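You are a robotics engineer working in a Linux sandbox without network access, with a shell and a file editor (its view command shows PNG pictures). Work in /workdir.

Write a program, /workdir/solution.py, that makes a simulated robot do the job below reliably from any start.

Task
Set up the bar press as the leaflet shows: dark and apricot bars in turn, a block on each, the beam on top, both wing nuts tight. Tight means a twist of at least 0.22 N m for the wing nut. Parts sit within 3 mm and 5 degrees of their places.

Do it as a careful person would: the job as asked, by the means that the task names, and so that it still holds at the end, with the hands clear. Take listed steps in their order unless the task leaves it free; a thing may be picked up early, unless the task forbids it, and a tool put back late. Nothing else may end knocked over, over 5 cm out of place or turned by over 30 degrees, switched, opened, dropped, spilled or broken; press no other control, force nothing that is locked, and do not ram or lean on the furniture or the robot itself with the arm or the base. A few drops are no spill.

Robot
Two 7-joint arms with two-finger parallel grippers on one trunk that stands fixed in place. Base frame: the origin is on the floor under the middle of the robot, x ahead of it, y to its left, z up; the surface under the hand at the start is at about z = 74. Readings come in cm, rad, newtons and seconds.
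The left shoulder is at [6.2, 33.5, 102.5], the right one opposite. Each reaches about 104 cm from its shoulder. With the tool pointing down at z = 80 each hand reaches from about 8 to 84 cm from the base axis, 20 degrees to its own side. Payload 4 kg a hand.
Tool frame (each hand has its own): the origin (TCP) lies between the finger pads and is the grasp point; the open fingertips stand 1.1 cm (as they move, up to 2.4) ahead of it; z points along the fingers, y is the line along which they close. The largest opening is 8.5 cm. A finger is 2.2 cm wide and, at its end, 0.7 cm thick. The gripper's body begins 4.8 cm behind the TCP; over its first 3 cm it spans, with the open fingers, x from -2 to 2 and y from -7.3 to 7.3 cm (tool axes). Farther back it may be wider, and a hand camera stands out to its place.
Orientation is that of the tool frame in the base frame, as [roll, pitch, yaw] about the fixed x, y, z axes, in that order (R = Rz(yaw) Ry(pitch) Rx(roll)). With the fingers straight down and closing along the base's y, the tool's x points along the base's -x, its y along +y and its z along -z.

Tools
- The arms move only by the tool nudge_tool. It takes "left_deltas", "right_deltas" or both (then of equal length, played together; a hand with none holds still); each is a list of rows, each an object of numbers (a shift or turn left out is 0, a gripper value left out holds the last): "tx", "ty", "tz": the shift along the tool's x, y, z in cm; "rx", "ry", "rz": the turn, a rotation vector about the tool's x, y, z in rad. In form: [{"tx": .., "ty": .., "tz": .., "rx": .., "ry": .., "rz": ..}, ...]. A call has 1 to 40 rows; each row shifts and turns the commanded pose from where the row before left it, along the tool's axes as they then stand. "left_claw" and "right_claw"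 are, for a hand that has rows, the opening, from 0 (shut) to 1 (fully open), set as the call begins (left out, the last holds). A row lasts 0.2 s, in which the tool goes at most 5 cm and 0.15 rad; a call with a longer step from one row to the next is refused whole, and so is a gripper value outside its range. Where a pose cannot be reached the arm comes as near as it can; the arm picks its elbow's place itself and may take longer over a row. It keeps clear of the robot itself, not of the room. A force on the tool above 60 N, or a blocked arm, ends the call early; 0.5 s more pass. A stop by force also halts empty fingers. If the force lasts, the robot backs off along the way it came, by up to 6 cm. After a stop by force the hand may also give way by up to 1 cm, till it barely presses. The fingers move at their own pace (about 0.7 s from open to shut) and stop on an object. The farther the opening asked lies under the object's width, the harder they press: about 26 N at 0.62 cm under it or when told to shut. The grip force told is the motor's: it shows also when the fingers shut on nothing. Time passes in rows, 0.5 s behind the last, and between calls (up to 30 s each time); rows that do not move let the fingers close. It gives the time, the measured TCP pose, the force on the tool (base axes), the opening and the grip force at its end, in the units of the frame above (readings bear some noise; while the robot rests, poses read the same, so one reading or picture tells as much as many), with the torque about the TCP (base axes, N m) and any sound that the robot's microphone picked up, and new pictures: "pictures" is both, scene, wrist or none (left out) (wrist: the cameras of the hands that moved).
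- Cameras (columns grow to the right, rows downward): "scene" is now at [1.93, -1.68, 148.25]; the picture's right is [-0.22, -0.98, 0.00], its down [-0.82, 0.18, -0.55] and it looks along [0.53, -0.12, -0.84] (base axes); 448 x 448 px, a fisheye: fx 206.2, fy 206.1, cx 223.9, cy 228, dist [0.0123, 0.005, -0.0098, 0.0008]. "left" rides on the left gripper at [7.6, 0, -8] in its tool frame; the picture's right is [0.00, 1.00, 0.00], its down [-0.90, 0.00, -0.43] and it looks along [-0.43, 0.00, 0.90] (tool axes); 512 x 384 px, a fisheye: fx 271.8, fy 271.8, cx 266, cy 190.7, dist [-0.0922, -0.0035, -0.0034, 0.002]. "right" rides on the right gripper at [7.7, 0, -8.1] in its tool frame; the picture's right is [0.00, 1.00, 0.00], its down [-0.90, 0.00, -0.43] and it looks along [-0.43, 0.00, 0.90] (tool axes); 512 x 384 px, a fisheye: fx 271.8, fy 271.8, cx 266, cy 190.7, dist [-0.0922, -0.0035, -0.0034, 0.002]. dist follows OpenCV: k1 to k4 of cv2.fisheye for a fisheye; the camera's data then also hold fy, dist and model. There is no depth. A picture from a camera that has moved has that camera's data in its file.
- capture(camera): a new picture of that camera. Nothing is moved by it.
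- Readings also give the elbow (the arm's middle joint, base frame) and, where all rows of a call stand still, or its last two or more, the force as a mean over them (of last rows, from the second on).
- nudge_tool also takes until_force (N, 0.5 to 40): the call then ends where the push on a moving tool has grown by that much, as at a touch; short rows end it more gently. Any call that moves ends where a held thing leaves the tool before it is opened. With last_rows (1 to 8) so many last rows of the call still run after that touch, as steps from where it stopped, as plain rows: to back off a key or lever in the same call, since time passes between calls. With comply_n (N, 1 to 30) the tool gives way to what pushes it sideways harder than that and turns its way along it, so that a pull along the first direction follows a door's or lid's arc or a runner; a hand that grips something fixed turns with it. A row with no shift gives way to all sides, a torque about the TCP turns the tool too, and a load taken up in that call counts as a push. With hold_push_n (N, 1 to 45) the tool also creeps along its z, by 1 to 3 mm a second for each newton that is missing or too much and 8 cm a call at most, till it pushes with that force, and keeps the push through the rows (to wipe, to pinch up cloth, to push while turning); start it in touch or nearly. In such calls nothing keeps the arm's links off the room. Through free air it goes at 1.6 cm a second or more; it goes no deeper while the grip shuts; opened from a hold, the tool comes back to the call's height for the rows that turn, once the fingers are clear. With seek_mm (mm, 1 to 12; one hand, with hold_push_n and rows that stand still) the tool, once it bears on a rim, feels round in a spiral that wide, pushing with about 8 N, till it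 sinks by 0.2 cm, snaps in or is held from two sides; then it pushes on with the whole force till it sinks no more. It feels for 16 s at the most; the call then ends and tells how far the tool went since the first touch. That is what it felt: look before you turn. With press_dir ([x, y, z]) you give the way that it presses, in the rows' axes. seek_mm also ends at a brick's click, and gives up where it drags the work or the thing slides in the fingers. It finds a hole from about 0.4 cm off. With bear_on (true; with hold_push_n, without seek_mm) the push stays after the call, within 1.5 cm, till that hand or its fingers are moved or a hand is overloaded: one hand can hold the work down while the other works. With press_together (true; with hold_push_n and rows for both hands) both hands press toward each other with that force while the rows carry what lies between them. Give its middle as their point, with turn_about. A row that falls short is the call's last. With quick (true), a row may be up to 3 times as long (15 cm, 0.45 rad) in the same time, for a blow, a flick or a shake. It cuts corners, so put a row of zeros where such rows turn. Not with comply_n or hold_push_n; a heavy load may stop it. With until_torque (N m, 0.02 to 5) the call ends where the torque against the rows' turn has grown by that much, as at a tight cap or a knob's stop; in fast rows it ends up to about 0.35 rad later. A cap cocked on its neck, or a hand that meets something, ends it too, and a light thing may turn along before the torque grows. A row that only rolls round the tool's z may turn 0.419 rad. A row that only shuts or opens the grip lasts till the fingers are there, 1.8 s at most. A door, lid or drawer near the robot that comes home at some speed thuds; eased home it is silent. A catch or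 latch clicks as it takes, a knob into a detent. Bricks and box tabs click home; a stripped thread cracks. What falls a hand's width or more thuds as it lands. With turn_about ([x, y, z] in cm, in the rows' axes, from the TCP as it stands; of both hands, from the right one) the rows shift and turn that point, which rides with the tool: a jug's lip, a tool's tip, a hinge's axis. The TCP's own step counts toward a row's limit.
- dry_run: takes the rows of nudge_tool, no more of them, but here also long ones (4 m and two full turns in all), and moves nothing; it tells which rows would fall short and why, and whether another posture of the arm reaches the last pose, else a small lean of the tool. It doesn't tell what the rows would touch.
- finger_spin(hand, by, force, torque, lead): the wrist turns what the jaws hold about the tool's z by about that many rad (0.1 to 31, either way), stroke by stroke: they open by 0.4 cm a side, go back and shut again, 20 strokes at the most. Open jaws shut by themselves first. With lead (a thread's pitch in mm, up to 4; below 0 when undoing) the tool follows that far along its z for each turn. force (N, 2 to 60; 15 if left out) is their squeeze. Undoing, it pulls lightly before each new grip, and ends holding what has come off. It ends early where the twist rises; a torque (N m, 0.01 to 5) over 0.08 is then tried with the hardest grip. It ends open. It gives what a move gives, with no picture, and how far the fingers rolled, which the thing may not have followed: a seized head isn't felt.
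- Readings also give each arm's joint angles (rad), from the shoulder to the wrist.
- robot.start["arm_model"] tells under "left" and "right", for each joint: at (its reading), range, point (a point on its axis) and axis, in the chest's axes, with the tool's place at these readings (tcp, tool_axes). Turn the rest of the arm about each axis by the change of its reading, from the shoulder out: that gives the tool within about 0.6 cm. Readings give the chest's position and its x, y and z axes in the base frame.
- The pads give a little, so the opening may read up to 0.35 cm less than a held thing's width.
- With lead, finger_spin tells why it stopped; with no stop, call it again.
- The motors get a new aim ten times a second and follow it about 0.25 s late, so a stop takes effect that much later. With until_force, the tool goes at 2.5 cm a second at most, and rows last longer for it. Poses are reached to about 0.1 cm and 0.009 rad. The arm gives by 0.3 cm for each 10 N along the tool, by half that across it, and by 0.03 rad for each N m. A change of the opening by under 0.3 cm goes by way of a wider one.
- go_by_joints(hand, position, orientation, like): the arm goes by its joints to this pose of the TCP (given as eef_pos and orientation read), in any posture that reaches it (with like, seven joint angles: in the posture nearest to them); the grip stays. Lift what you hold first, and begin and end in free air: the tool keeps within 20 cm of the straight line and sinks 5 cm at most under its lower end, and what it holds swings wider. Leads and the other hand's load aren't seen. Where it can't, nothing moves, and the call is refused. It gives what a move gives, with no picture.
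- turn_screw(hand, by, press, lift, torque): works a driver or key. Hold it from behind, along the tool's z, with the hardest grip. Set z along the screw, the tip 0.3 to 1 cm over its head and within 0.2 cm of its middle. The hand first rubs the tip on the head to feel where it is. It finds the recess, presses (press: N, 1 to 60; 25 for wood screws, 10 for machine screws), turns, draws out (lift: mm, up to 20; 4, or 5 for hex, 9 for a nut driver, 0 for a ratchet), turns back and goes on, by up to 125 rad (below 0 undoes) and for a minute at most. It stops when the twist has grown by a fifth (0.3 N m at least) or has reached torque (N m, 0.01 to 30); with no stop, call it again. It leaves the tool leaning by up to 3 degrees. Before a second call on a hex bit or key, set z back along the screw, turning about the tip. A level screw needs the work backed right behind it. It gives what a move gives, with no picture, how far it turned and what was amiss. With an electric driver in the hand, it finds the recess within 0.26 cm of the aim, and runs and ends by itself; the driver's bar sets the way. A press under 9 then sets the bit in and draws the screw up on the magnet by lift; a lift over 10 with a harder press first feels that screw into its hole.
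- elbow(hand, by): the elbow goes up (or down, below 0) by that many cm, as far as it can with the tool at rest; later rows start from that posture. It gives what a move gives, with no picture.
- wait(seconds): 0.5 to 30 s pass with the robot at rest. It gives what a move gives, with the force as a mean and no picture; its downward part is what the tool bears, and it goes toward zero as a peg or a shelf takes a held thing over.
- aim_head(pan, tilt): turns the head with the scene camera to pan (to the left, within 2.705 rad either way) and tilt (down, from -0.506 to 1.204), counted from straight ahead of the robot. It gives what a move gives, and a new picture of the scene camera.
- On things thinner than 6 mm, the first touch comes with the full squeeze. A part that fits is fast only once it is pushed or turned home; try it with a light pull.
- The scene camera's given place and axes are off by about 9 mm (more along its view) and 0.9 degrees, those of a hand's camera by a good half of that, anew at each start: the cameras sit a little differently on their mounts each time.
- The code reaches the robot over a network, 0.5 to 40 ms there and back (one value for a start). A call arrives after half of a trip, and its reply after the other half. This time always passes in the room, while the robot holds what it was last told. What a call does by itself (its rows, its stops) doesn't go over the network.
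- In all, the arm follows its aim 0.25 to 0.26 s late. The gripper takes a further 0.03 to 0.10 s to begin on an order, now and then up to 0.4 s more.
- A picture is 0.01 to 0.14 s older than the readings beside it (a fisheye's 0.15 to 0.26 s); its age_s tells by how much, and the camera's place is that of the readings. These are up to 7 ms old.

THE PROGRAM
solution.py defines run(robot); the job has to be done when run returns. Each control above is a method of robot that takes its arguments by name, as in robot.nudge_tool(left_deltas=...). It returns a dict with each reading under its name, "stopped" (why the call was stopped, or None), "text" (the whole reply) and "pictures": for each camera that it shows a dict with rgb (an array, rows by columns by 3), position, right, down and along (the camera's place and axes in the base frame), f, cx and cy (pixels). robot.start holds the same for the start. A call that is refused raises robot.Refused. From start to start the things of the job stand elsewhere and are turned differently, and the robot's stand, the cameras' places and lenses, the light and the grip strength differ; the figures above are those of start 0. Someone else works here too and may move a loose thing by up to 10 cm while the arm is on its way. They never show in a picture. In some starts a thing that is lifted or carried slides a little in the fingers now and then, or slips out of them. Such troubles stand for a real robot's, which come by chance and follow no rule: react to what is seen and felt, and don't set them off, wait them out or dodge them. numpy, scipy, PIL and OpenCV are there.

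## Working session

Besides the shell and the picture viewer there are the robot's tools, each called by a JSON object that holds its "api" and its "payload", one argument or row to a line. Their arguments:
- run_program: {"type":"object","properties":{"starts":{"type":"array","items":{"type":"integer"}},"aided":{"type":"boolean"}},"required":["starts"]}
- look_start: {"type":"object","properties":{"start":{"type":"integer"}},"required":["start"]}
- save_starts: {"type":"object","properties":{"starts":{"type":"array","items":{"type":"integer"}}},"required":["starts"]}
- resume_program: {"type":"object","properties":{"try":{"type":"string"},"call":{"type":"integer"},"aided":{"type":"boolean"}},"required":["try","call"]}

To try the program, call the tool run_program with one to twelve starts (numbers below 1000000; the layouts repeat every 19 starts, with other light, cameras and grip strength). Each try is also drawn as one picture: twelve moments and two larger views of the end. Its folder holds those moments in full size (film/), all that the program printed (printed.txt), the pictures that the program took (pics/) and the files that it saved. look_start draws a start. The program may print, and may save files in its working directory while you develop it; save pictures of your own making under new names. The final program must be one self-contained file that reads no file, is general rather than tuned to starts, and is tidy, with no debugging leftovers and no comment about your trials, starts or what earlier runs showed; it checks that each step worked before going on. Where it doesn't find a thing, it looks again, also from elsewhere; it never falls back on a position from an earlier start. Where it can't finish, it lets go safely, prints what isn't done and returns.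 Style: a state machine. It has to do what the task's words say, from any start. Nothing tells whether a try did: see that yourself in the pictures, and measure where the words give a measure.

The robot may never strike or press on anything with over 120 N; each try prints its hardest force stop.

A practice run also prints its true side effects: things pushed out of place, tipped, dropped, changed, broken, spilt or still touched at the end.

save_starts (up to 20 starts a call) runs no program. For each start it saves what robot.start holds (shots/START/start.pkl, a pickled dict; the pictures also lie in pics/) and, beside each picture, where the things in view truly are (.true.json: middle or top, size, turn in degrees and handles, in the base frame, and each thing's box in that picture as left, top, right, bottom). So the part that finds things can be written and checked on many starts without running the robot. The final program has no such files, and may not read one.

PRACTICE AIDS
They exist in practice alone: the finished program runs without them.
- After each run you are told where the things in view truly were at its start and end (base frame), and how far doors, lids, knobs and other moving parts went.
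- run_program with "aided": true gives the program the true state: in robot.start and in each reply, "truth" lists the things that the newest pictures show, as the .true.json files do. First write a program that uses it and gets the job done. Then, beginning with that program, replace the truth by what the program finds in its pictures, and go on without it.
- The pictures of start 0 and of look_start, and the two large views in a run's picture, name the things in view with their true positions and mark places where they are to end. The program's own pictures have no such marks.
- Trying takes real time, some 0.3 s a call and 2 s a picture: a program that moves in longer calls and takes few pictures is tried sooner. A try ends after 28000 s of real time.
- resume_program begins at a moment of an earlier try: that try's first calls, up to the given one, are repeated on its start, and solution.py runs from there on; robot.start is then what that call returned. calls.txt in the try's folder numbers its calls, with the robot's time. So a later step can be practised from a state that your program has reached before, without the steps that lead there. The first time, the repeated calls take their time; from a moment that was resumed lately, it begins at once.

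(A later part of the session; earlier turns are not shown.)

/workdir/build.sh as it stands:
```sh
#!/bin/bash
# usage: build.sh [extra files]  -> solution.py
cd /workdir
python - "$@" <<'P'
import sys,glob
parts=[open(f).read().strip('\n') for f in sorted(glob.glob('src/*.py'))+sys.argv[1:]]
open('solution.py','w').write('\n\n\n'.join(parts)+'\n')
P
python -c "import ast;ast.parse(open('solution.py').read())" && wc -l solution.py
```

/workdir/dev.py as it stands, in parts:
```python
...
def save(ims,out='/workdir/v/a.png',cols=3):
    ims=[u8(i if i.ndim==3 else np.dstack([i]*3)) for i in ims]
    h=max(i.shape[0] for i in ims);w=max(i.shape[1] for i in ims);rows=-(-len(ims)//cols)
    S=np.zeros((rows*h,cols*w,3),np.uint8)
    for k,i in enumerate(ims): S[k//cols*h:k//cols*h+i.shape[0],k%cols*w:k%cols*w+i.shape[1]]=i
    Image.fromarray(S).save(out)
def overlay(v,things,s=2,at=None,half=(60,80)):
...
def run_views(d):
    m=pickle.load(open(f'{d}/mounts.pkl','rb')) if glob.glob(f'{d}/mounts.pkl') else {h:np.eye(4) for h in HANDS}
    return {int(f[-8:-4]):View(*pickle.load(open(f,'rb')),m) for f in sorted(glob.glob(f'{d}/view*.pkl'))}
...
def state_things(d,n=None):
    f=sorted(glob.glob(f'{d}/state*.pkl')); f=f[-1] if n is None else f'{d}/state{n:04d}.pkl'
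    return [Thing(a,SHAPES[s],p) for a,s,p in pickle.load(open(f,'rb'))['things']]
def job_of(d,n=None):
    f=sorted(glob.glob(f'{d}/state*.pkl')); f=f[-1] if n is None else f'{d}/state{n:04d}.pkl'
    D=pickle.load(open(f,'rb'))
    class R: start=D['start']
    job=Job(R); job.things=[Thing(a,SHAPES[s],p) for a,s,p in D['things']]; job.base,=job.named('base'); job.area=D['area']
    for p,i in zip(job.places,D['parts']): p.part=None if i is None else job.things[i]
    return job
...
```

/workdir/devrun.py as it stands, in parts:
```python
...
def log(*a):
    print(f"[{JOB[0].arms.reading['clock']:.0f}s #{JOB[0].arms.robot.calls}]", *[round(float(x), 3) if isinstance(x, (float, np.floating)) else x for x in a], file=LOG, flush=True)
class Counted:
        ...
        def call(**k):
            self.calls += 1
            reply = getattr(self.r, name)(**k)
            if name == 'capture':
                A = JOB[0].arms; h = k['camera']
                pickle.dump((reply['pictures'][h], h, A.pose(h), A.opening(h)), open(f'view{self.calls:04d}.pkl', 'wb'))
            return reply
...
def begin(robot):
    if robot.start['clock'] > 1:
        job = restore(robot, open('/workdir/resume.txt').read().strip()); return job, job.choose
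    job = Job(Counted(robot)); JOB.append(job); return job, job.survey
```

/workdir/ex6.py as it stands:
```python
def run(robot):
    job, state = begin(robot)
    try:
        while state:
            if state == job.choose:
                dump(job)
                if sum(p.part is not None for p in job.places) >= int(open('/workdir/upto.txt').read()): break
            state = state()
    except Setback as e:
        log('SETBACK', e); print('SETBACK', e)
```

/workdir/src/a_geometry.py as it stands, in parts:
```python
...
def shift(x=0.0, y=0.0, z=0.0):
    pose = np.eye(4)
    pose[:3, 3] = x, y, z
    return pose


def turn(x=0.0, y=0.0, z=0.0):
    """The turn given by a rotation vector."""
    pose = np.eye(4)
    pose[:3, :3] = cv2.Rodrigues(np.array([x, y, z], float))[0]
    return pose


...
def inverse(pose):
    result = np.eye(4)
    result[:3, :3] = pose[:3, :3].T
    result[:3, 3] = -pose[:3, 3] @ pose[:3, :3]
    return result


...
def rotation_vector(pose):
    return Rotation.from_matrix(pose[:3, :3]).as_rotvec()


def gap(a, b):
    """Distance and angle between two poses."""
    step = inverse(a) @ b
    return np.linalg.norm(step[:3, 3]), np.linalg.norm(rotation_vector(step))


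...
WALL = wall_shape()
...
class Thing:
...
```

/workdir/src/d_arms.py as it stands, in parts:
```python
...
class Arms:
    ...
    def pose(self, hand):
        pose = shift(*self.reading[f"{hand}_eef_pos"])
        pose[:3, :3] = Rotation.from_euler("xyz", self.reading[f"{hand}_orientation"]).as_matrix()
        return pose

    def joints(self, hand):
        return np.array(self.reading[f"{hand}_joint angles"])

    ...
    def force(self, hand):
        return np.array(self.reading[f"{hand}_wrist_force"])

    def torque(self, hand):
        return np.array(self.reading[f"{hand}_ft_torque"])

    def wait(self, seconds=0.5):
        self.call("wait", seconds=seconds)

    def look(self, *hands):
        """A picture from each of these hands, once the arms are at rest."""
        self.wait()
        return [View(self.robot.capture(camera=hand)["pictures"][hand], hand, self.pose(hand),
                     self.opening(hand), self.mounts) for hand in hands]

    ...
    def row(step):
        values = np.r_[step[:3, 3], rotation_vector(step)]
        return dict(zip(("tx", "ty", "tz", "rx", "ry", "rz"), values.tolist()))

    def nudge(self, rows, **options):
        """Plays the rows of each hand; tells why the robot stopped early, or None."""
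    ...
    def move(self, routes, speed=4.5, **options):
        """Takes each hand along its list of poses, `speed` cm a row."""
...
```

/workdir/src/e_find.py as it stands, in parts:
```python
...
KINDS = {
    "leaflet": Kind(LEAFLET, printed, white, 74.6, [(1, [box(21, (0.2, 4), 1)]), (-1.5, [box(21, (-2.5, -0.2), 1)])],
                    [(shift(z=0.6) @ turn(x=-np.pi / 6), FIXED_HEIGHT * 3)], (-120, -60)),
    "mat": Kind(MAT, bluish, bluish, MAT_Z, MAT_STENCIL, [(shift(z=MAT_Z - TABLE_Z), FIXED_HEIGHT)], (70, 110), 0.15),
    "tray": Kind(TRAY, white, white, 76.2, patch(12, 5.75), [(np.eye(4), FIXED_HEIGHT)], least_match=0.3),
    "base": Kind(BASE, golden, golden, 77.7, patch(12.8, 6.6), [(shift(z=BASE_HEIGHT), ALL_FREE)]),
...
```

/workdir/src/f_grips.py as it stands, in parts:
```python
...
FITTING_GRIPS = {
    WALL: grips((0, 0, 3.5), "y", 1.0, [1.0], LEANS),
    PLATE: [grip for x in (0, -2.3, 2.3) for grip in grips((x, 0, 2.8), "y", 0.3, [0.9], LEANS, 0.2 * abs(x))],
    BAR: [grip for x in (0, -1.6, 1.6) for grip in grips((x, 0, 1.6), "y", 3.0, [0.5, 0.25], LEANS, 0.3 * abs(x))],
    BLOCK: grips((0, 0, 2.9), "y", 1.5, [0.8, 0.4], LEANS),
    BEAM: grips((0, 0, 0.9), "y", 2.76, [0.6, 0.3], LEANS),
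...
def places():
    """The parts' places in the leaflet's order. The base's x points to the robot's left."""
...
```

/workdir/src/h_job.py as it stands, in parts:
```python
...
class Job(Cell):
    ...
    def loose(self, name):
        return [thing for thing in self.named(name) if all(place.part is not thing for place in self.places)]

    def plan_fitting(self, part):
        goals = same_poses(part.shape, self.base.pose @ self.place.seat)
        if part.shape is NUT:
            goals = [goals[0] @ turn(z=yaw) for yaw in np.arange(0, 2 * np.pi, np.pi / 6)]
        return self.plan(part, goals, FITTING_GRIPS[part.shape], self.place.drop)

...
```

```bash
cd /workdir && sed -i 's/WALL: grips((0, 0, 3.5)/WALL: grips((0, 0, 3.65)/' src/f_grips.py && cat > t4.py <<'E'
exec(open('/workdir/dev.py').read())
job=job_of('runs/012_start3')
for place in job.places:
    job.place=place; t0=time.time()
    P=[job.plan_fitting(w) for w in job.loose(place.name)]
    print(place.name,[p and (p.hand,round(p.cost,2)) for p in P], round(time.time()-t0,1))
    P=[p for p in P if p]
    if P:
        p=min(P,key=lambda p:p.cost); job.things.remove(p.thing); print('    ',p.grip.pose[:3,3],p.goal[2,3]-(job.base.pose@place.seat)[2,3])
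    place.part=Thing(place.name,KINDS[place.name].shape,job.base.pose@place.seat); job.things.append(place.part)
E
python t4.py; ./build.sh devrun.py ex6.py
```

```text
wall [('left', np.float64(0.0)), ('left', np.float64(0.0))] 0.1
     [-0.    0.    5.12] 0.0
wall [('left', np.float64(0.0))] 0.0
     [-0.    0.    5.12] 0.0
plate [None, None, None, None, None] 4.7
plate [None, None, None, None, None] 4.2
plate [None, None, None, None, None] 4.2
plate [None, None, None, None, None] 4.7
plate [None, None, None, None, None] 4.0
dark bar [('right', np.float64(0.0)), ('right', np.float64(0.62))] 0.2
     [-0.    0.    3.49] 2.700000000000003
apricot bar [('right', np.float64(0.01)), None] 0.1
     [-0.    0.    3.49] 2.700000000000003
dark bar [('right', np.float64(0.62))] 0.1
     [-0.    0.    3.49] 2.700000000000003
apricot bar [None] 0.0
block [('left', np.float64(0.0)), ('left', np.float64(0.0)), ('left', np.float64(0.0)), ('right', np.float64(0.33))] 0.2
     [-0.    0.    4.57] 0.0
block [('left', np.float64(0.0)), ('left', np.float64(0.0)), ('right', np.float64(0.33))] 0.2
     [-0.    0.    4.57] 0.0
block [('left', np.float64(0.0)), ('right', np.float64(0.33))] 0.1
     [-0.    0.    4.57] 0.0
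block [('right', np.float64(0.33))] 0.0
     [ 0.   -0.    4.57] 0.0
beam [('right', np.float64(0.0))] 0.1
     [-0.    0.    2.71] 0.0
nut [('left', np.float64(0.12)), ('left', np.float64(0.0))] 0.2
     [-0.    0.    2.71] 0.0
nut [('left', np.float64(0.12))] 0.1
     [-0.    0.    2.71] 0.0
1229 solution.py
```

{"api": "resume_program", "payload": {
  "try": "012_start3",
  "call": 37,
  "aided": true
}}

```text
start 3: the program ran to its end; ended at 114 s after 30 calls; force stops 0; side effects: press wall1 is still touched; picture: runs/014_start3/film.png
truly, at the start (base frame, cm): press base middle [51.8, 6.0, 80.7], turned -90.0 degrees; side wall middle [56.4, 31.0, 78.1], turned -90.0 degrees; side wall middle [61.2, 31.0, 78.1], turned -90.0 degrees; cross plate middle [36.0, 28.5, 77.6], turned -90.0 degrees; cross plate middle [39.4, 28.5, 77.6], turned -90.0 degrees; cross plate middle [42.8, 28.5, 77.6], turned -90.0 degrees; cross plate middle [46.2, 28.5, 77.6], turned -90.0 degrees; cross plate middle [49.6, 28.5, 77.6], turned -90.0 degrees; dark bar middle [57.1, -22.5, 76.8], turned 145.0 degrees; press block middle [37.5, -13.0, 77.2], turned 155.0 degrees; apricot bar middle [69.1, -28.2, 75.5], turned 36.0 degrees; press block middle [30.5, -24.0, 77.2], turned -165.0 degrees; dark bar middle [41.3, -39.1, 75.7], turned -131.0 degrees; press block middle [45.9, -13.7, 77.2], turned 15.0 degrees; apricot bar middle [50.7, -39.5, 75.0], turned -56.0 degrees; press block middle [39.5, -30.4, 77.2], turned 116.0 degrees
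truly, at the end (base frame, cm): press base middle [51.8, 6.0, 80.7], turned -90.0 degrees; side wall middle [56.3, 31.0, 78.1], turned -90.0 degrees; side wall middle [47.1, 6.1, 80.0], turned 90.0 degrees; cross plate middle [36.0, 28.5, 77.6], turned -90.0 degrees; cross plate middle [39.4, 28.5, 77.6], turned -90.0 degrees; cross plate middle [42.8, 28.5, 77.6], turned -90.0 degrees; cross plate middle [46.2, 28.5, 77.6], turned -90.0 degrees; cross plate middle [49.6, 28.5, 77.6], turned -90.0 degrees; dark bar middle [57.1, -22.5, 76.8], turned 145.0 degrees; press block middle [37.5, -13.0, 77.2], turned 155.0 degrees; apricot bar middle [69.1, -28.2, 75.5], turned 36.0 degrees; press block middle [30.5, -24.0, 77.2], turned -165.0 degrees; dark bar middle [41.3, -39.1, 75.7], turned -131.0 degrees; press block middle [45.9, -13.7, 77.2], turned 15.0 degrees; apricot bar middle [50.7, -39.5, 75.0], turned -56.0 degrees; press block middle [39.5, -30.4, 77.2], turned 116.0 degrees
SETBACK blocked
```

```bash
cd /workdir && cat runs/014_start3/log.txt; cat > t4.py <<'E'
exec(open('/workdir/dev.py').read())
d='runs/014_start3'; V=run_views(d); T=state_things(d); ks=sorted(V)[-3:]; print(ks)
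save([overlay(V[k],[t for t in T if t.name in('base',)],s=1) for k in ks]+[V[k].rgb for k in ks],cols=3)
E
python t4.py
```

```text
[87s #43] inspect wall left [(0.61, array([0.6]))]
[87s #43]   moved by [-0.01 -0.04  0.  ] tilt 0.0
[90s #46]   hover left 0.003 [-0.    0.    5.12] 0.826 [0.01 0.01 0.11] 0.756 2.41
[94s #49]   at grip [-0.06 -0.03  0.07] [-0.3  0.4 -1.1]
[95s #50]   closed [-0.02 -0.01  0.08] [ 0.9  0.1 -1. ] 0.99 26.7
[97s #51]   lifted [ 0.5 -1.5  0.4] 0.99
[104s #54]   base 0.953 [ 0.02 -0.01 -0.  ] -0.002
[104s #54]   load 0.634 [0.04 0.07 0.01] [-0.   -0.02  0.05]
[109s #61]   base 0.851 [0.02 0.02 0.  ] -0.009
[109s #61]   load 0.768 [0.06 0.07 0.01] [0.   0.01 0.05]
[113s #66]   settled [-0.02  0.08  1.06] -0.007 [ 0.4  0.6 -1.3] [0.01 0.01 0.02] None
[114s #67]   entered [-0.01  0.06  0.85] -0.007 [-0.2  0.8  0.8] [-0.02 -0.01  0.  ] stopped in row 4 (left hand): the force on the tool changed by as much as was asked; the commanded pose now lies on the row's line, as far along as the tool got
[114s #67] SETBACK blocked
[46, 54, 61]
```

View /workdir/v/a.png

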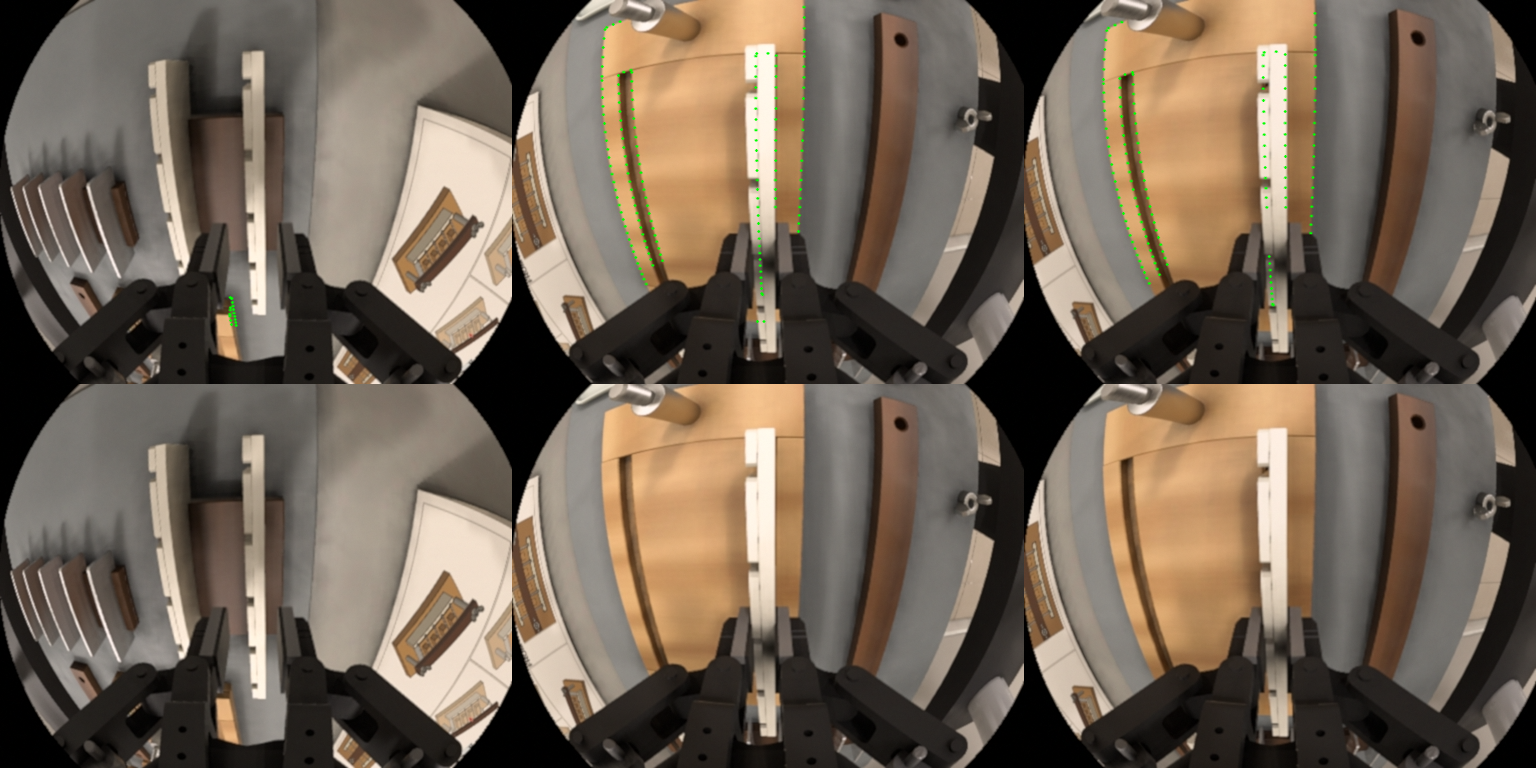

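```bash
cd /workdir && cat > ex7.py <<'E'
def run(robot):
    job, state = begin(robot)
    A=job.arms; h='left'
    P0=A.pose(h); cmd=np.zeros(3)
    def step(d,tag='',n=1,**k):
        nonlocal cmd
        d=np.array(d,float); cmd=cmd+d
        A.nudge({h:[A.row(shift(*(d@A.pose(h)[:3,:3]/n)))]*n},**k)
        P=A.pose(h)
        log(tag,'cmd',cmd*10,'got',(P[:3,3]-P0[:3,3])*10,'rot',rotation_vector(P@inverse(P0))*1000,A.joints(h)-J0)
    J0=A.joints(h)
    step((0,0,1.0)); step((0,0,0)); A.wait(2); step((0,0,0),'after wait')
    for ax in (0,1):
        e=np.eye(3)[ax]
        for k in range(6): step(e*0.04)
        for k in range(8): step(-e*0.04)
    for k in range(4): step((0,0,-0.15))
    for k in range(3): step((0.04,0.04,-0.1))
E
./build.sh devrun.py ex7.py
```

```text
1237 solution.py
```

{"api": "resume_program", "payload": {
  "try": "014_start3",
  "call": 61,
  "aided": true
}}

```text
start 3: the program ran to its end; ended at 139 s after 39 calls; force stops 0; side effects: press wall1 is still touched; picture: runs/015_start3/film.png
truly, at the start (base frame, cm): press base middle [51.8, 6.0, 80.7], turned -90.0 degrees; side wall middle [56.4, 31.0, 78.1], turned -90.0 degrees; side wall middle [61.2, 31.0, 78.1], turned -90.0 degrees; cross plate middle [36.0, 28.5, 77.6], turned -90.0 degrees; cross plate middle [39.4, 28.5, 77.6], turned -90.0 degrees; cross plate middle [42.8, 28.5, 77.6], turned -90.0 degrees; cross plate middle [46.2, 28.5, 77.6], turned -90.0 degrees; cross plate middle [49.6, 28.5, 77.6], turned -90.0 degrees; dark bar middle [57.1, -22.5, 76.8], turned 145.0 degrees; press block middle [37.5, -13.0, 77.2], turned 155.0 degrees; apricot bar middle [69.1, -28.2, 75.5], turned 36.0 degrees; press block middle [30.5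, -24.0, 77.2], turned -165.0 degrees; dark bar middle [41.3, -39.1, 75.7], turned -131.0 degrees; press block middle [45.9, -13.7, 77.2], turned 15.0 degrees; apricot bar middle [50.7, -39.5, 75.0], turned -56.0 degrees; press block middle [39.5, -30.4, 77.2], turned 116.0 degrees
truly, at the end (base frame, cm): press base middle [51.8, 6.0, 80.7], turned -90.0 degrees; side wall middle [56.4, 31.0, 78.1], turned -90.0 degrees; side wall middle [47.2, 6.0, 80.4], turned 90.0 degrees; cross plate middle [36.0, 28.5, 77.6], turned -90.0 degrees; cross plate middle [39.4, 28.5, 77.6], turned -90.0 degrees; cross plate middle [42.8, 28.5, 77.6], turned -90.0 degrees; cross plate middle [46.2, 28.5, 77.6], turned -90.0 degrees; cross plate middle [49.6, 28.5, 77.6], turned -90.0 degrees; dark bar middle [57.1, -22.5, 76.8], turned 145.0 degrees; press block middle [37.5, -13.0, 77.2], turned 155.0 degrees; apricot bar middle [69.1, -28.2, 75.5], turned 36.0 degrees; press block middle [30.5, -24.0, 77.2], turned -165.0 degrees; dark bar middle [41.3, -39.1, 75.7], turned -131.0 degrees; press block middle [45.9, -13.7, 77.2], turned 15.0 degrees; apricot bar middle [50.7, -39.5, 75.0], turned -56.0 degrees; press block middle [39.5, -30.4, 77.2], turned 116.0 degrees
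```

```bash
cd /workdir && cat runs/015_start3/log.txt; head -3 runs/014_start3/calls.txt; wc -l runs/014_start3/calls.txt
```

```text
[110s #38]  cmd [ 0.  0. 10.] got [-0.6  0.4  9.7] rot [-0.  0.  2.] [-0.   -0.02 -0.01 -0.01 -0.    0.02  0.  ]
[111s #39]  cmd [ 0.  0. 10.] got [-0.5  0.2  9.4] rot [0. 0. 0.] [-0.   -0.02 -0.01 -0.01 -0.    0.02  0.  ]
[114s #41] after wait cmd [ 0.  0. 10.] got [-0.5  0.2  9.5] rot [0. 0. 0.] [-0.   -0.02 -0.01 -0.01 -0.    0.02  0.  ]
[115s #42]  cmd [ 0.4  0.  10. ] got [-0.5  0.2  9.5] rot [0. 0. 0.] [-0.   -0.02 -0.01 -0.01 -0.    0.02  0.  ]
[115s #43]  cmd [ 0.8  0.  10. ] got [0.5 0.3 9.6] rot [0. 0. 0.] [-0.   -0.01 -0.01 -0.01 -0.    0.03  0.  ]
[116s #44]  cmd [ 1.2  0.  10. ] got [0.5 0.3 9.7] rot [0. 0. 0.] [-0.   -0.01 -0.01 -0.01 -0.    0.03  0.  ]
[117s #45]  cmd [ 1.6  0.  10. ] got [ 1.6 -0.2  9.3] rot [0. 0. 0.] [-0.01 -0.01 -0.01 -0.01 -0.    0.03  0.01]
[118s #46]  cmd [ 2.  0. 10.] got [ 1.7  0.1 10.1] rot [0. 0. 0.] [-0.01 -0.01 -0.01 -0.01 -0.    0.03  0.01]
[118s #47]  cmd [ 2.4  0.  10. ] got [ 1.7  0.1 10. ] rot [0. 0. 0.] [-0.01 -0.01 -0.01 -0.01 -0.    0.03  0.01]
[119s #48]  cmd [ 2.  0. 10.] got [ 1.7  0.1 10. ] rot [0. 0. 0.] [-0.01 -0.01 -0.01 -0.01 -0.    0.03  0.01]
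[120s #49]  cmd [ 1.6  0.  10. ] got [ 1.7  0.1 10. ] rot [0. 0. 0.] [-0.01 -0.01 -0.01 -0.01 -0.    0.03  0.01]
[120s #50]  cmd [ 1.2  0.  10. ] got [0.6 0.2 9.8] rot [0. 0. 0.] [-0.01 -0.02 -0.01 -0.01 -0.    0.03  0.01]
[121s #51]  cmd [ 0.8  0.  10. ] got [0.7 0.2 9.8] rot [0. 0. 0.] [-0.01 -0.01 -0.01 -0.01 -0.    0.03  0.01]
[122s #52]  cmd [ 0.4  0.  10. ] got [-0.7  0.7  9.3] rot [-0.    1.    1.99] [-0.   -0.02 -0.01 -0.01 -0.    0.02  0.  ]
[123s #53]  cmd [-0.  0. 10.] got [-0.5  0.5  9.7] rot [0. 0. 0.] [-0.   -0.02 -0.01 -0.01 -0.    0.02  0.  ]
[123s #54]  cmd [-0.4  0.  10. ] got [-0.5  0.5  9.7] rot [0. 0. 0.] [-0.   -0.02 -0.01 -0.01 -0.    0.02  0.  ]
[124s #55]  cmd [-0.8  0.  10. ] got [-1.4  0.6  9.4] rot [0. 0. 0.] [-0.   -0.02 -0.01 -0.   -0.    0.02  0.  ]
[125s #56]  cmd [-0.8  0.4 10. ] got [-1.4  0.6  9.4] rot [0. 0. 0.] [-0.   -0.02 -0.01 -0.   -0.    0.02  0.  ]
[126s #57]  cmd [-0.8  0.8 10. ] got [-1.4  0.6  9.3] rot [0. 0. 0.] [-0.   -0.02 -0.01 -0.   -0.    0.02  0.  ]
[126s #58]  cmd [-0.8  1.2 10. ] got [-1.4  1.8  9.4] rot [-0.  0.  2.] [-0.01 -0.02 -0.01 -0.   -0.    0.02  0.  ]
[127s #59]  cmd [-0.8  1.6 10. ] got [-1.3  1.6  9.8] rot [0. 0. 0.] [-0.01 -0.02 -0.01 -0.   -0.    0.02  0.  ]
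[128s #60]  cmd [-0.8  2.  10. ] got [-0.9  2.6  9.4] rot [0. 0. 0.] [-0.01 -0.02 -0.01  0.   -0.    0.02  0.01]
[128s #61]  cmd [-0.8  2.4 10. ] got [-0.9  2.5  9.6] rot [0. 0. 0.] [-0.01 -0.02 -0.01  0.   -0.    0.02  0.01]
[129s #62]  cmd [-0.8  2.  10. ] got [-0.9  2.5  9.5] rot [0. 0. 0.] [-0.01 -0.02 -0.01  0.   -0.    0.02  0.01]
[130s #63]  cmd [-0.8  1.6 10. ] got [-0.9  2.5  9.5] rot [0. 0. 0.] [-0.01 -0.02 -0.01  0.   -0.    0.02  0.01]
[131s #64]  cmd [-0.8  1.2 10. ] got [-1.2  1.4  9.3] rot [0. 0. 0.] [-0.01 -0.02 -0.01 -0.   -0.    0.02  0.  ]
[131s #65]  cmd [-0.8  0.8 10. ] got [-1.3  1.5  9.2] rot [0. 0. 0.] [-0.01 -0.02 -0.01 -0.   -0.    0.02  0.  ]
[132s #66]  cmd [-0.8  0.4 10. ] got [-1.2  0.8  9.4] rot [-0.  0.  2.] [-0.01 -0.02 -0.01 -0.   -0.    0.02  0.  ]
[133s #67]  cmd [-0.8 -0.  10. ] got [-1.3  0.7  9.1] rot [0. 0. 0.] [-0.   -0.02 -0.01 -0.   -0.    0.02  0.  ]
[134s #68]  cmd [-0.8 -0.4 10. ] got [-1.3  0.7  9.2] rot [0. 0. 0.] [-0.   -0.02 -0.01 -0.   -0.    0.02  0.  ]
[134s #69]  cmd [-0.8 -0.8 10. ] got [-1.6 -0.5 10. ] rot [0. 0. 0.] [-0.   -0.02 -0.01 -0.01 -0.    0.02  0.  ]
[135s #70]  cmd [-0.8 -0.8  8.5] got [-1.5 -0.3  9. ] rot [0. 0. 0.] [-0.   -0.02 -0.01 -0.   -0.    0.02  0.  ]
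[136s #71]  cmd [-0.8 -0.8  7. ] got [-1.5 -0.3  7. ] rot [0. 0. 0.] [-0.   -0.01 -0.01 -0.   -0.    0.02  0.  ]
[136s #72]  cmd [-0.8 -0.8  5.5] got [-1.2 -0.1  4.7] rot [0. 0. 0.] [-0.   -0.01 -0.    0.    0.    0.01 -0.  ]
[137s #73]  cmd [-0.8 -0.8  4. ] got [-1.2 -0.1  3.3] rot [0. 0. 0.] [-0.   -0.01 -0.    0.    0.    0.01 -0.  ]
[138s #74]  cmd [-0.4 -0.4  3. ] got [-1.2 -0.1  3.2] rot [0. 0. 0.] [-0.   -0.01 -0.    0.    0.    0.01 -0.  ]
[139s #75]  cmd [-0. -0.  2.] got [-0.9  1.   1.4] rot [0. 0. 0.] [-0.   -0.01 -0.    0.    0.    0.    0.  ]
[139s #76]  cmd [0.4 0.4 1. ] got [0.2 0.7 1.2] rot [0. 0. 0.] [-0. -0. -0.  0.  0.  0.  0.]
1 7.6 s go_by_joints
2 17.4 s go_by_joints
3 18.4 s wait
67 runs/014_start3/calls.txt
```

```bash
cd /workdir && cat > ex7.py <<'E'
def run(robot):
    job, state = begin(robot)
    A=job.arms; h='left'
    P0=shift(z=0.6)@A.pose(h); rng=np.random.default_rng(0)
    for mode in (0,1,2):
      for trial in range(4):
        goal=shift(*rng.uniform(-.3,.3,3))@P0@turn(*rng.uniform(-.01,.01,3)); out=[]
        for k in range(3):
            hs=[(0.4,0.2,0),(0.3,0),(0.6,0.45,0.3,0.15,0,0)][mode]
            poses=[A.pose(h)]+[shift(z=z)@goal for z in hs]
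            A.nudge({h:[A.row(inverse(a)@b) for a,b in zip(poses,poses[1:])]})
            P=A.pose(h); out+=[(P[:3,3]-goal[:3,3])*10,(rotation_vector(P@inverse(goal))*1000).round()]
        log(mode,*out)
E
./build.sh devrun.py ex7.py
```

```text
1232 solution.py
```

{"api": "resume_program", "payload": {
  "try": "014_start3",
  "call": 61,
  "aided": true
}}

```text
start 3: the program ran to its end; ended at 155 s after 36 calls; force stops 0; side effects: press wall1 is still touched; picture: runs/016_start3/film.png
truly, at the start (base frame, cm): press base middle [51.8, 6.0, 80.7], turned -90.0 degrees; side wall middle [56.4, 31.0, 78.1], turned -90.0 degrees; side wall middle [61.2, 31.0, 78.1], turned -90.0 degrees; cross plate middle [36.0, 28.5, 77.6], turned -90.0 degrees; cross plate middle [39.4, 28.5, 77.6], turned -90.0 degrees; cross plate middle [42.8, 28.5, 77.6], turned -90.0 degrees; cross plate middle [46.2, 28.5, 77.6], turned -90.0 degrees; cross plate middle [49.6, 28.5, 77.6], turned -90.0 degrees; dark bar middle [57.1, -22.5, 76.8], turned 145.0 degrees; press block middle [37.5, -13.0, 77.2], turned 155.0 degrees; apricot bar middle [69.1, -28.2, 75.5], turned 36.0 degrees; press block middle [30.5, -24.0, 77.2], turned -165.0 degrees; dark bar middle [41.3, -39.1, 75.7], turned -131.0 degrees; press block middle [45.9, -13.7, 77.2], turned 15.0 degrees; apricot bar middle [50.7, -39.5, 75.0], turned -56.0 degrees; press block middle [39.5, -30.4, 77.2], turned 116.0 degrees
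truly, at the end (base frame, cm): press base middle [51.8, 6.0, 80.7], turned -90.0 degrees; side wall middle [56.4, 31.0, 78.1], turned -90.0 degrees; side wall middle [47.0, 6.2, 80.8], turned 90.0 degrees; cross plate middle [36.0, 28.5, 77.6], turned -90.0 degrees; cross plate middle [39.4, 28.5, 77.6], turned -90.0 degrees; cross plate middle [42.8, 28.5, 77.6], turned -90.0 degrees; cross plate middle [46.2, 28.5, 77.6], turned -90.0 degrees; cross plate middle [49.6, 28.5, 77.6], turned -90.0 degrees; dark bar middle [57.1, -22.5, 76.8], turned 145.0 degrees; press block middle [37.5, -13.0, 77.2], turned 155.0 degrees; apricot bar middle [69.1, -28.2, 75.5], turned 36.0 degrees; press block middle [30.5, -24.0, 77.2], turned -165.0 degrees; dark bar middle [41.3, -39.1, 75.7], turned -131.0 degrees; press block middle [45.9, -13.7, 77.2], turned 15.0 degrees; apricot bar middle [50.7, -39.5, 75.0], turned -56.0 degrees; press block middle [39.5, -30.4, 77.2], turned 116.0 degrees
```

```bash
cd /workdir && cat runs/016_start3/log.txt
```

```text
[113s #40] 0 [-1.02  0.38 -0.25] [-1.  0.  1.] [-0.12  0.18 -0.55] [-1.  0. -1.] [-0.02  0.18  0.95] [-1.  0. -1.]
[116s #43] 0 [ 0.66 -0.48  0.34] [ 4. -1. -1.] [-1.14  0.72 -0.46] [ 4. -1. -1.] [ 0.56 -0.58  0.14] [-5. -8. -1.]
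[119s #46] 0 [-0.14 -0.   -0.78] [0. 4. 3.] [ 0.46 -0.5   1.52] [0. 4. 3.] [ 0.06  0.6  -0.38] [ 0. -1. -4.]
[123s #49] 0 [-0.2  -0.14 -0.67] [-4. -2. -2.] [ 0.   -0.04  0.53] [1. 1. 5.] [-0.3  -0.04  0.03] [ 3.  0. -4.]
[126s #52] 1 [ 0.51 -0.    0.12] [-0.  2.  5.] [-0.49  0.1  -0.38] [-0.  3. -4.] [ 0.51 -0.7   0.22] [-2. -5.  3.]
[128s #55] 1 [-0.63  0.57 -0.61] [-4. -2. -4.] [ 0.27 -0.03 -0.01] [ 7. -2.  5.] [-0.53 -0.23 -0.31] [-4. -1. -4.]
[131s #58] 1 [0.08 0.16 0.4 ] [-1.  0. -4.] [0.18 0.16 0.1 ] [-1.  0.  5.] [-0.82 -0.34  0.3 ] [-1.  0. -4.]
[134s #61] 1 [ 0.33  0.27 -0.55] [-0.  1.  4.] [-0.17 -0.33 -0.25] [-0.  3. -7.] [ 0.73 -0.23 -0.05] [-0.  2.  4.]
[139s #64] 2 [-0.6   0.1   0.58] [ 5. -1.  2.] [0.2  0.4  0.08] [-4. -0.  2.] [ 0.4  -0.5  -0.12] [-4. -0.  2.]
[144s #67] 2 [-0.12  0.1   0.3 ] [ 5. -0. -3.] [-0.02 -0.    0.2 ] [ 5. -0. -3.] [-0.32 -0.5  -0.1 ] [-3. -0. -4.]
[149s #70] 2 [-0.43  0.31 -0.54] [-2. -4.  8.] [-0.13  0.11  0.46] [-1.  6. -1.] [ 0.27  0.01 -0.84] [-1.  6. -1.]
[155s #73] 2 [ 0.   -0.05  0.11] [ 6. -3. -3.] [ 0.1  -0.15  0.41] [-2. -3. -3.] [-0.2  -0.05  0.01] [-2. -3.  6.]
```

```bash
cd /workdir && cat > ex7.py <<'E'
def run(robot):
    job, state = begin(robot)
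    A=job.arms; h='left'
    C=A.pose(h); P0=shift(z=1.0)@C; rng=np.random.default_rng(0)
    def play(ps):
        nonlocal C
        poses=[C]+ps; C=ps[-1]
        A.nudge({h:[A.row(inverse(a)@b) for a,b in zip(poses,poses[1:])]})
        P=A.pose(h); return [((P[:3,3]-C[:3,3])*10).round(1),(rotation_vector(P@inverse(C))*1000).round()]
    for mode in range(4):
      for trial in range(5):
        goal=shift(*rng.uniform(-.3,.3,3))@P0@turn(*rng.uniform(-.01,.01,3))
        r=[0,0.015,0.03,0.0][mode]; rz=[0,0.015,0.03,0.03][mode]
        off=shift(z=0.5)@goal@turn(r,r,rz)
        out=play([off,off,goal])
        out+=play([shift(z=-0.2)@goal,shift(z=-0.4)@goal])
        log(mode,*out)
E
./build.sh devrun.py ex7.py
```

```text
1236 solution.py
```

{"api": "resume_program", "payload": {
  "try": "014_start3",
  "call": 61,
  "aided": true
}}

```text
start 3: the program ran to its end; ended at 151 s after 40 calls; force stops 0; side effects: press wall1 is still touched; picture: runs/017_start3/film.png
truly, at the start (base frame, cm): press base middle [51.8, 6.0, 80.7], turned -90.0 degrees; side wall middle [56.4, 31.0, 78.1], turned -90.0 degrees; side wall middle [61.2, 31.0, 78.1], turned -90.0 degrees; cross plate middle [36.0, 28.5, 77.6], turned -90.0 degrees; cross plate middle [39.4, 28.5, 77.6], turned -90.0 degrees; cross plate middle [42.8, 28.5, 77.6], turned -90.0 degrees; cross plate middle [46.2, 28.5, 77.6], turned -90.0 degrees; cross plate middle [49.6, 28.5, 77.6], turned -90.0 degrees; dark bar middle [57.1, -22.5, 76.8], turned 145.0 degrees; press block middle [37.5, -13.0, 77.2], turned 155.0 degrees; apricot bar middle [69.1, -28.2, 75.5], turned 36.0 degrees; press block middle [30.5, -24.0, 77.2], turned -165.0 degrees; dark bar middle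 [41.3, -39.1, 75.7], turned -131.0 degrees; press block middle [45.9, -13.7, 77.2], turned 15.0 degrees; apricot bar middle [50.7, -39.5, 75.0], turned -56.0 degrees; press block middle [39.5, -30.4, 77.2], turned 116.0 degrees
truly, at the end (base frame, cm): press base middle [51.8, 6.0, 80.7], turned -90.0 degrees; side wall middle [56.4, 31.0, 78.1], turned -90.0 degrees; side wall middle [47.3, 6.0, 81.1], turned 90.0 degrees; cross plate middle [36.0, 28.5, 77.6], turned -90.0 degrees; cross plate middle [39.4, 28.5, 77.6], turned -90.0 degrees; cross plate middle [42.8, 28.5, 77.6], turned -90.0 degrees; cross plate middle [46.2, 28.5, 77.6], turned -90.0 degrees; cross plate middle [49.6, 28.5, 77.6], turned -90.0 degrees; dark bar middle [57.1, -22.5, 76.8], turned 145.0 degrees; press block middle [37.5, -13.0, 77.2], turned 155.0 degrees; apricot bar middle [69.1, -28.2, 75.5], turned 36.0 degrees; press block middle [30.5, -24.0, 77.2], turned -165.0 degrees; dark bar middle [41.3, -39.1, 75.7], turned -131.0 degrees; press block middle [45.9, -13.7, 77.2], turned 15.0 degrees; apricot bar middle [50.7, -39.5, 75.0], turned -56.0 degrees; press block middle [39.5, -30.4, 77.2], turned 116.0 degrees
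```

```bash
cd /workdir && cat runs/017_start3/log.txt
```

```text
[111s #39] 0 [-1.2  0.1 -0. ] [-3.  0.  1.] [-1.   0.1 -0.2] [-1. -2.  1.]
[113s #41] 0 [-0.4  0.5  0.2] [ 4. -1. -1.] [-0.3  0.4  0.3] [ 4. -1. -1.]
[115s #43] 0 [-0.4  0.9 -0.6] [ 0. -5.  1.] [-0.7  1.  -0.7] [ 0. -5.  1.]
[117s #45] 0 [-0.4  0.5 -0.5] [ 1.  0. -2.] [-0.3  0.6 -0.1] [ 1.  0. -2.]
[120s #47] 0 [-0.5  0.3  0.1] [-1. -4. -2.] [-0.6  0.3  0.1] [-1. -4. -2.]
[122s #49] 1 [-0.9  0.7  0.1] [ 5. -2.  1.] [-0.6  0.4  0.3] [ 5. -2.  0.]
[124s #51] 1 [-0.5  1.2 -0. ] [-3.  0.  0.] [-0.3  0.8 -0.2] [-3.  0.  0.]
[126s #53] 1 [-2.1  0.1  0.6] [ 4. -5.  1.] [-0.3  0.8 -0.2] [ 4. -5.  1.]
[128s #55] 1 [-0.6  0.4 -0.3] [ 3.  1. -4.] [-0.5  0.  -0.1] [ 3. -0. -4.]
[130s #57] 1 [-1.2  0.1 -0. ] [ 4. -2. -3.] [-0.9 -0.  -0.3] [ 4. -3. -3.]
[132s #59] 2 [-1.5  0.9  0.5] [ 3. -2. -4.] [-1.   0.6 -0.5] [ 4. -2. -4.]
[134s #61] 2 [-1.7  0.   0.1] [ 1.  0. -0.] [-1.5 -0.3 -0.7] [-1. -1. -0.]
[136s #63] 2 [-0.9  0.4  0. ] [-2. -4.  1.] [-0.7  0.3 -0.2] [-2. -4. -0.]
[138s #65] 2 [-1.3  0.1  0.2] [ 4. -4. -1.] [-1.1  1.4 -0.3] [ 4. -4. -1.]
[140s #67] 2 [-0.9  0.7 -0.2] [ 6. -5. -5.] [-1.3  0.3 -0.2] [ 6. -5. -5.]
[142s #69] 3 [-0.8  0.3 -0.2] [ 5. -2. -1.] [-2.1  0.7 -0.2] [ 7. -2. -1.]
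[144s #71] 3 [-2.1  0.3 -0. ] [ 2. -7. -0.] [-1.   0.2 -0.2] [ 2. -7. -0.]
[146s #73] 3 [-1.5  0.8 -0.7] [2. 2. 2.] [-1.4  0.7 -0.2] [ 2. -0. -0.]
[148s #75] 3 [-1.2  0.8  0.3] [ 2.  1. -1.] [-1.2  0.5  0.2] [ 2.  1. -3.]
[151s #77] 3 [-0.9  0.1 -0.6] [ 5. -8. -2.] [-1.2  0.4  0.2] [ 3. -8. -2.]
```

```bash
cd /workdir && cat > ex7.py <<'E'
def run(robot):
    job, state = begin(robot)
    A=job.arms; h='left'
    P0=A.pose(h); log(P0)
    seat=job.base.pose@job.places[1].seat
    log(seat, job.base.pose@job.places[0].seat)
    seat=min([job.base.pose@p.seat for p in job.places[:2]],key=lambda s:gap(s,P0)[0])
    tool=min([seat@g.pose for g in FITTING_GRIPS[WALL] if abs(g.pose[2,2])>.9999],key=lambda s:gap(s,P0)[1])
    tool=tool@shift(-0.06,-0.07,0)@turn(z=-0.005)
    for dx,dy,yaw in ((0,0,0),(0.15,0.15,0),(-0.2,0.1,0),(0,-0.2,0.005),(0,0,0.012),(0.1,0,-0.012)):
        goal=shift(dx,dy,1.1)@tool@turn(z=yaw)
        A.move({h:[shift(z=0.4)@goal,goal]},0.5)
        def st(tag):
            P=A.pose(h); log(tag,((P[:3,3]-tool[:3,3])*10).round(1),(rotation_vector(P@inverse(tool))*1000).round(),A.force(h),A.torque(h),A.reading['stopped'])
        st(f'start {dx,dy,yaw}')
        r=A.call('nudge_tool',left_deltas=[{}],hold_push_n=8,seek_mm=3)
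        st('seek'); log(r['text'][:600].split('clock')[0])
        A.move({h:[shift(z=1.6)@A.pose(h)]},0.5)
    A.look(h)
E
./build.sh devrun.py ex7.py
```

```text
1238 solution.py
```

{"api": "resume_program", "payload": {
  "try": "014_start3",
  "call": 61,
  "aided": true
}}

```text
start 3: the program ran to its end; ended at 211 s after 20 calls; force stops 0; side effects: press wall1 is still touched; picture: runs/018_start3/film.png
truly, at the start (base frame, cm): press base middle [51.8, 6.0, 80.7], turned -90.0 degrees; side wall middle [56.4, 31.0, 78.1], turned -90.0 degrees; side wall middle [61.2, 31.0, 78.1], turned -90.0 degrees; cross plate middle [36.0, 28.5, 77.6], turned -90.0 degrees; cross plate middle [39.4, 28.5, 77.6], turned -90.0 degrees; cross plate middle [42.8, 28.5, 77.6], turned -90.0 degrees; cross plate middle [46.2, 28.5, 77.6], turned -90.0 degrees; cross plate middle [49.6, 28.5, 77.6], turned -90.0 degrees; dark bar middle [57.1, -22.5, 76.8], turned 145.0 degrees; press block middle [37.5, -13.0, 77.2], turned 155.0 degrees; apricot bar middle [69.1, -28.2, 75.5], turned 36.0 degrees; press block middle [30.5, -24.0, 77.2], turned -165.0 degrees; dark bar middle [41.3, -39.1, 75.7], turned -131.0 degrees; press block middle [45.9, -13.7, 77.2], turned 15.0 degrees; apricot bar middle [50.7, -39.5, 75.0], turned -56.0 degrees; press block middle [39.5, -30.4, 77.2], turned 116.0 degrees
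truly, at the end (base frame, cm): press base middle [51.4, 6.4, 80.7], turned -93.0 degrees; side wall middle [56.4, 31.0, 78.1], turned -90.0 degrees; side wall middle [47.6, 5.9, 81.2], turned 91.0 degrees; cross plate middle [36.0, 28.5, 77.6], turned -90.0 degrees; cross plate middle [39.4, 28.5, 77.6], turned -90.0 degrees; cross plate middle [42.8, 28.5, 77.6], turned -90.0 degrees; cross plate middle [46.2, 28.5, 77.6], turned -90.0 degrees; cross plate middle [49.6, 28.5, 77.6], turned -90.0 degrees; dark bar middle [57.1, -22.5, 76.8], turned 145.0 degrees; press block middle [37.5, -13.0, 77.2], turned 155.0 degrees; apricot bar middle [69.1, -28.2, 75.5], turned 36.0 degrees; press block middle [30.5, -24.0, 77.2], turned -165.0 degrees; dark bar middle [41.3, -39.1, 75.7], turned -131.0 degrees; press block middle [45.9, -13.7, 77.2], turned 15.0 degrees; apricot bar middle [50.7, -39.5, 75.0], turned -56.0 degrees; press block middle [39.5, -30.4, 77.2], turned 116.0 degrees
```

```bash
cd /workdir && cat runs/018_start3/log.txt | cut -c1-420
```

```text
[109s #37] [[-0.   -1.   -0.01 47.26]
 [-1.    0.   -0.    6.05]
 [ 0.    0.01 -1.   83.19]
 [ 0.    0.    0.    1.  ]]
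[109s #37] [[-0.    1.   -0.   56.2 ]
 [-1.   -0.   -0.    6.01]
 [-0.    0.    1.   77.04]
 [ 0.    0.    0.    1.  ]] [[ 0.   -1.   -0.   47.2 ]
 [ 1.    0.   -0.    6.01]
 [ 0.   -0.    1.   77.03]
 [ 0.    0.    0.    1.  ]]
[110s #38] start (0, 0, 0) [-0.3  0.1 11.3] [ 1. -2. -3.] [ 0.   0.  -1.6] [0.   0.05 0.03] None
[128s #39] seek [-2.7  3.  -2.3] [ -6.   1. -27.] [-3.9 -7.3 10. ] [-0.03  0.15  0.32] None
[128s #39] 
[131s #41] start (0.15, 0.15, 0) [ 1.5  1.1 10.9] [ 1. -4.  0.] [-0.4  0.4 -1.4] [-0.04  0.    0.01] None
[138s #42] seek [-2.   3.2  2.9] [-12. -11. -33.] [ 0.  -0.3  0.7] [-0.01  0.01  0.03] stopped in row 1 (left hand): it sank and bears again, or is held from two sides; the commanded pose is now the measured one
[138s #42] 
[141s #44] start (-0.2, 0.1, 0) [-1.8  0.1 11.4] [ 4.  3. -1.] [ 0.3  0.2 -0.9] [-0.01 -0.03  0.  ] None
[147s #45] seek [-2.5  4.4  2.6] [-17. -20. -31.] [1.4 0.6 0.5] [-0.05 -0.02  0.12] stopped in row 1 (left hand): it sank and bears again, or is held from two sides; the commanded pose is now the measured one
[147s #45] 
[150s #47] start (0, -0.2, 0.005) [-0.1 -2.  10.5] [ -1.   1. -10.] [-0.4 -0.3 -0.7] [ 0.01  0.01 -0.03] None
[168s #48] seek [-3.4  0.4  2.1] [ -1.   6. -50.] [-4.6  1.6  8.5] [-0.04  0.19 -0.18] None
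[168s #48] 
[171s #50] start (0, 0, 0.012) [-0.   0.  10.5] [  4.   3. -16.] [ 0.   0.1 -0.4] [-0.02  0.02  0.01] None
[188s #51] seek [-1.   1.6  6.4] [-1. -0. -3.] [-1.6 -0.7  6. ] [0.02 0.06 0.01] None
[188s #51] 
[191s #53] start (0.1, 0, -0.012) [ 0.9 -0.1 10.7] [ 8. -0. 14.] [ 0.3 -0.6 -1. ] [ 0.06  0.02 -0.02] None
[208s #54] seek [ 4.  -0.7  6.2] [ 1. -2.  0.] [-1.2  0.9  8.2] [0.05 0.   0.04] None
[208s #54] 
```

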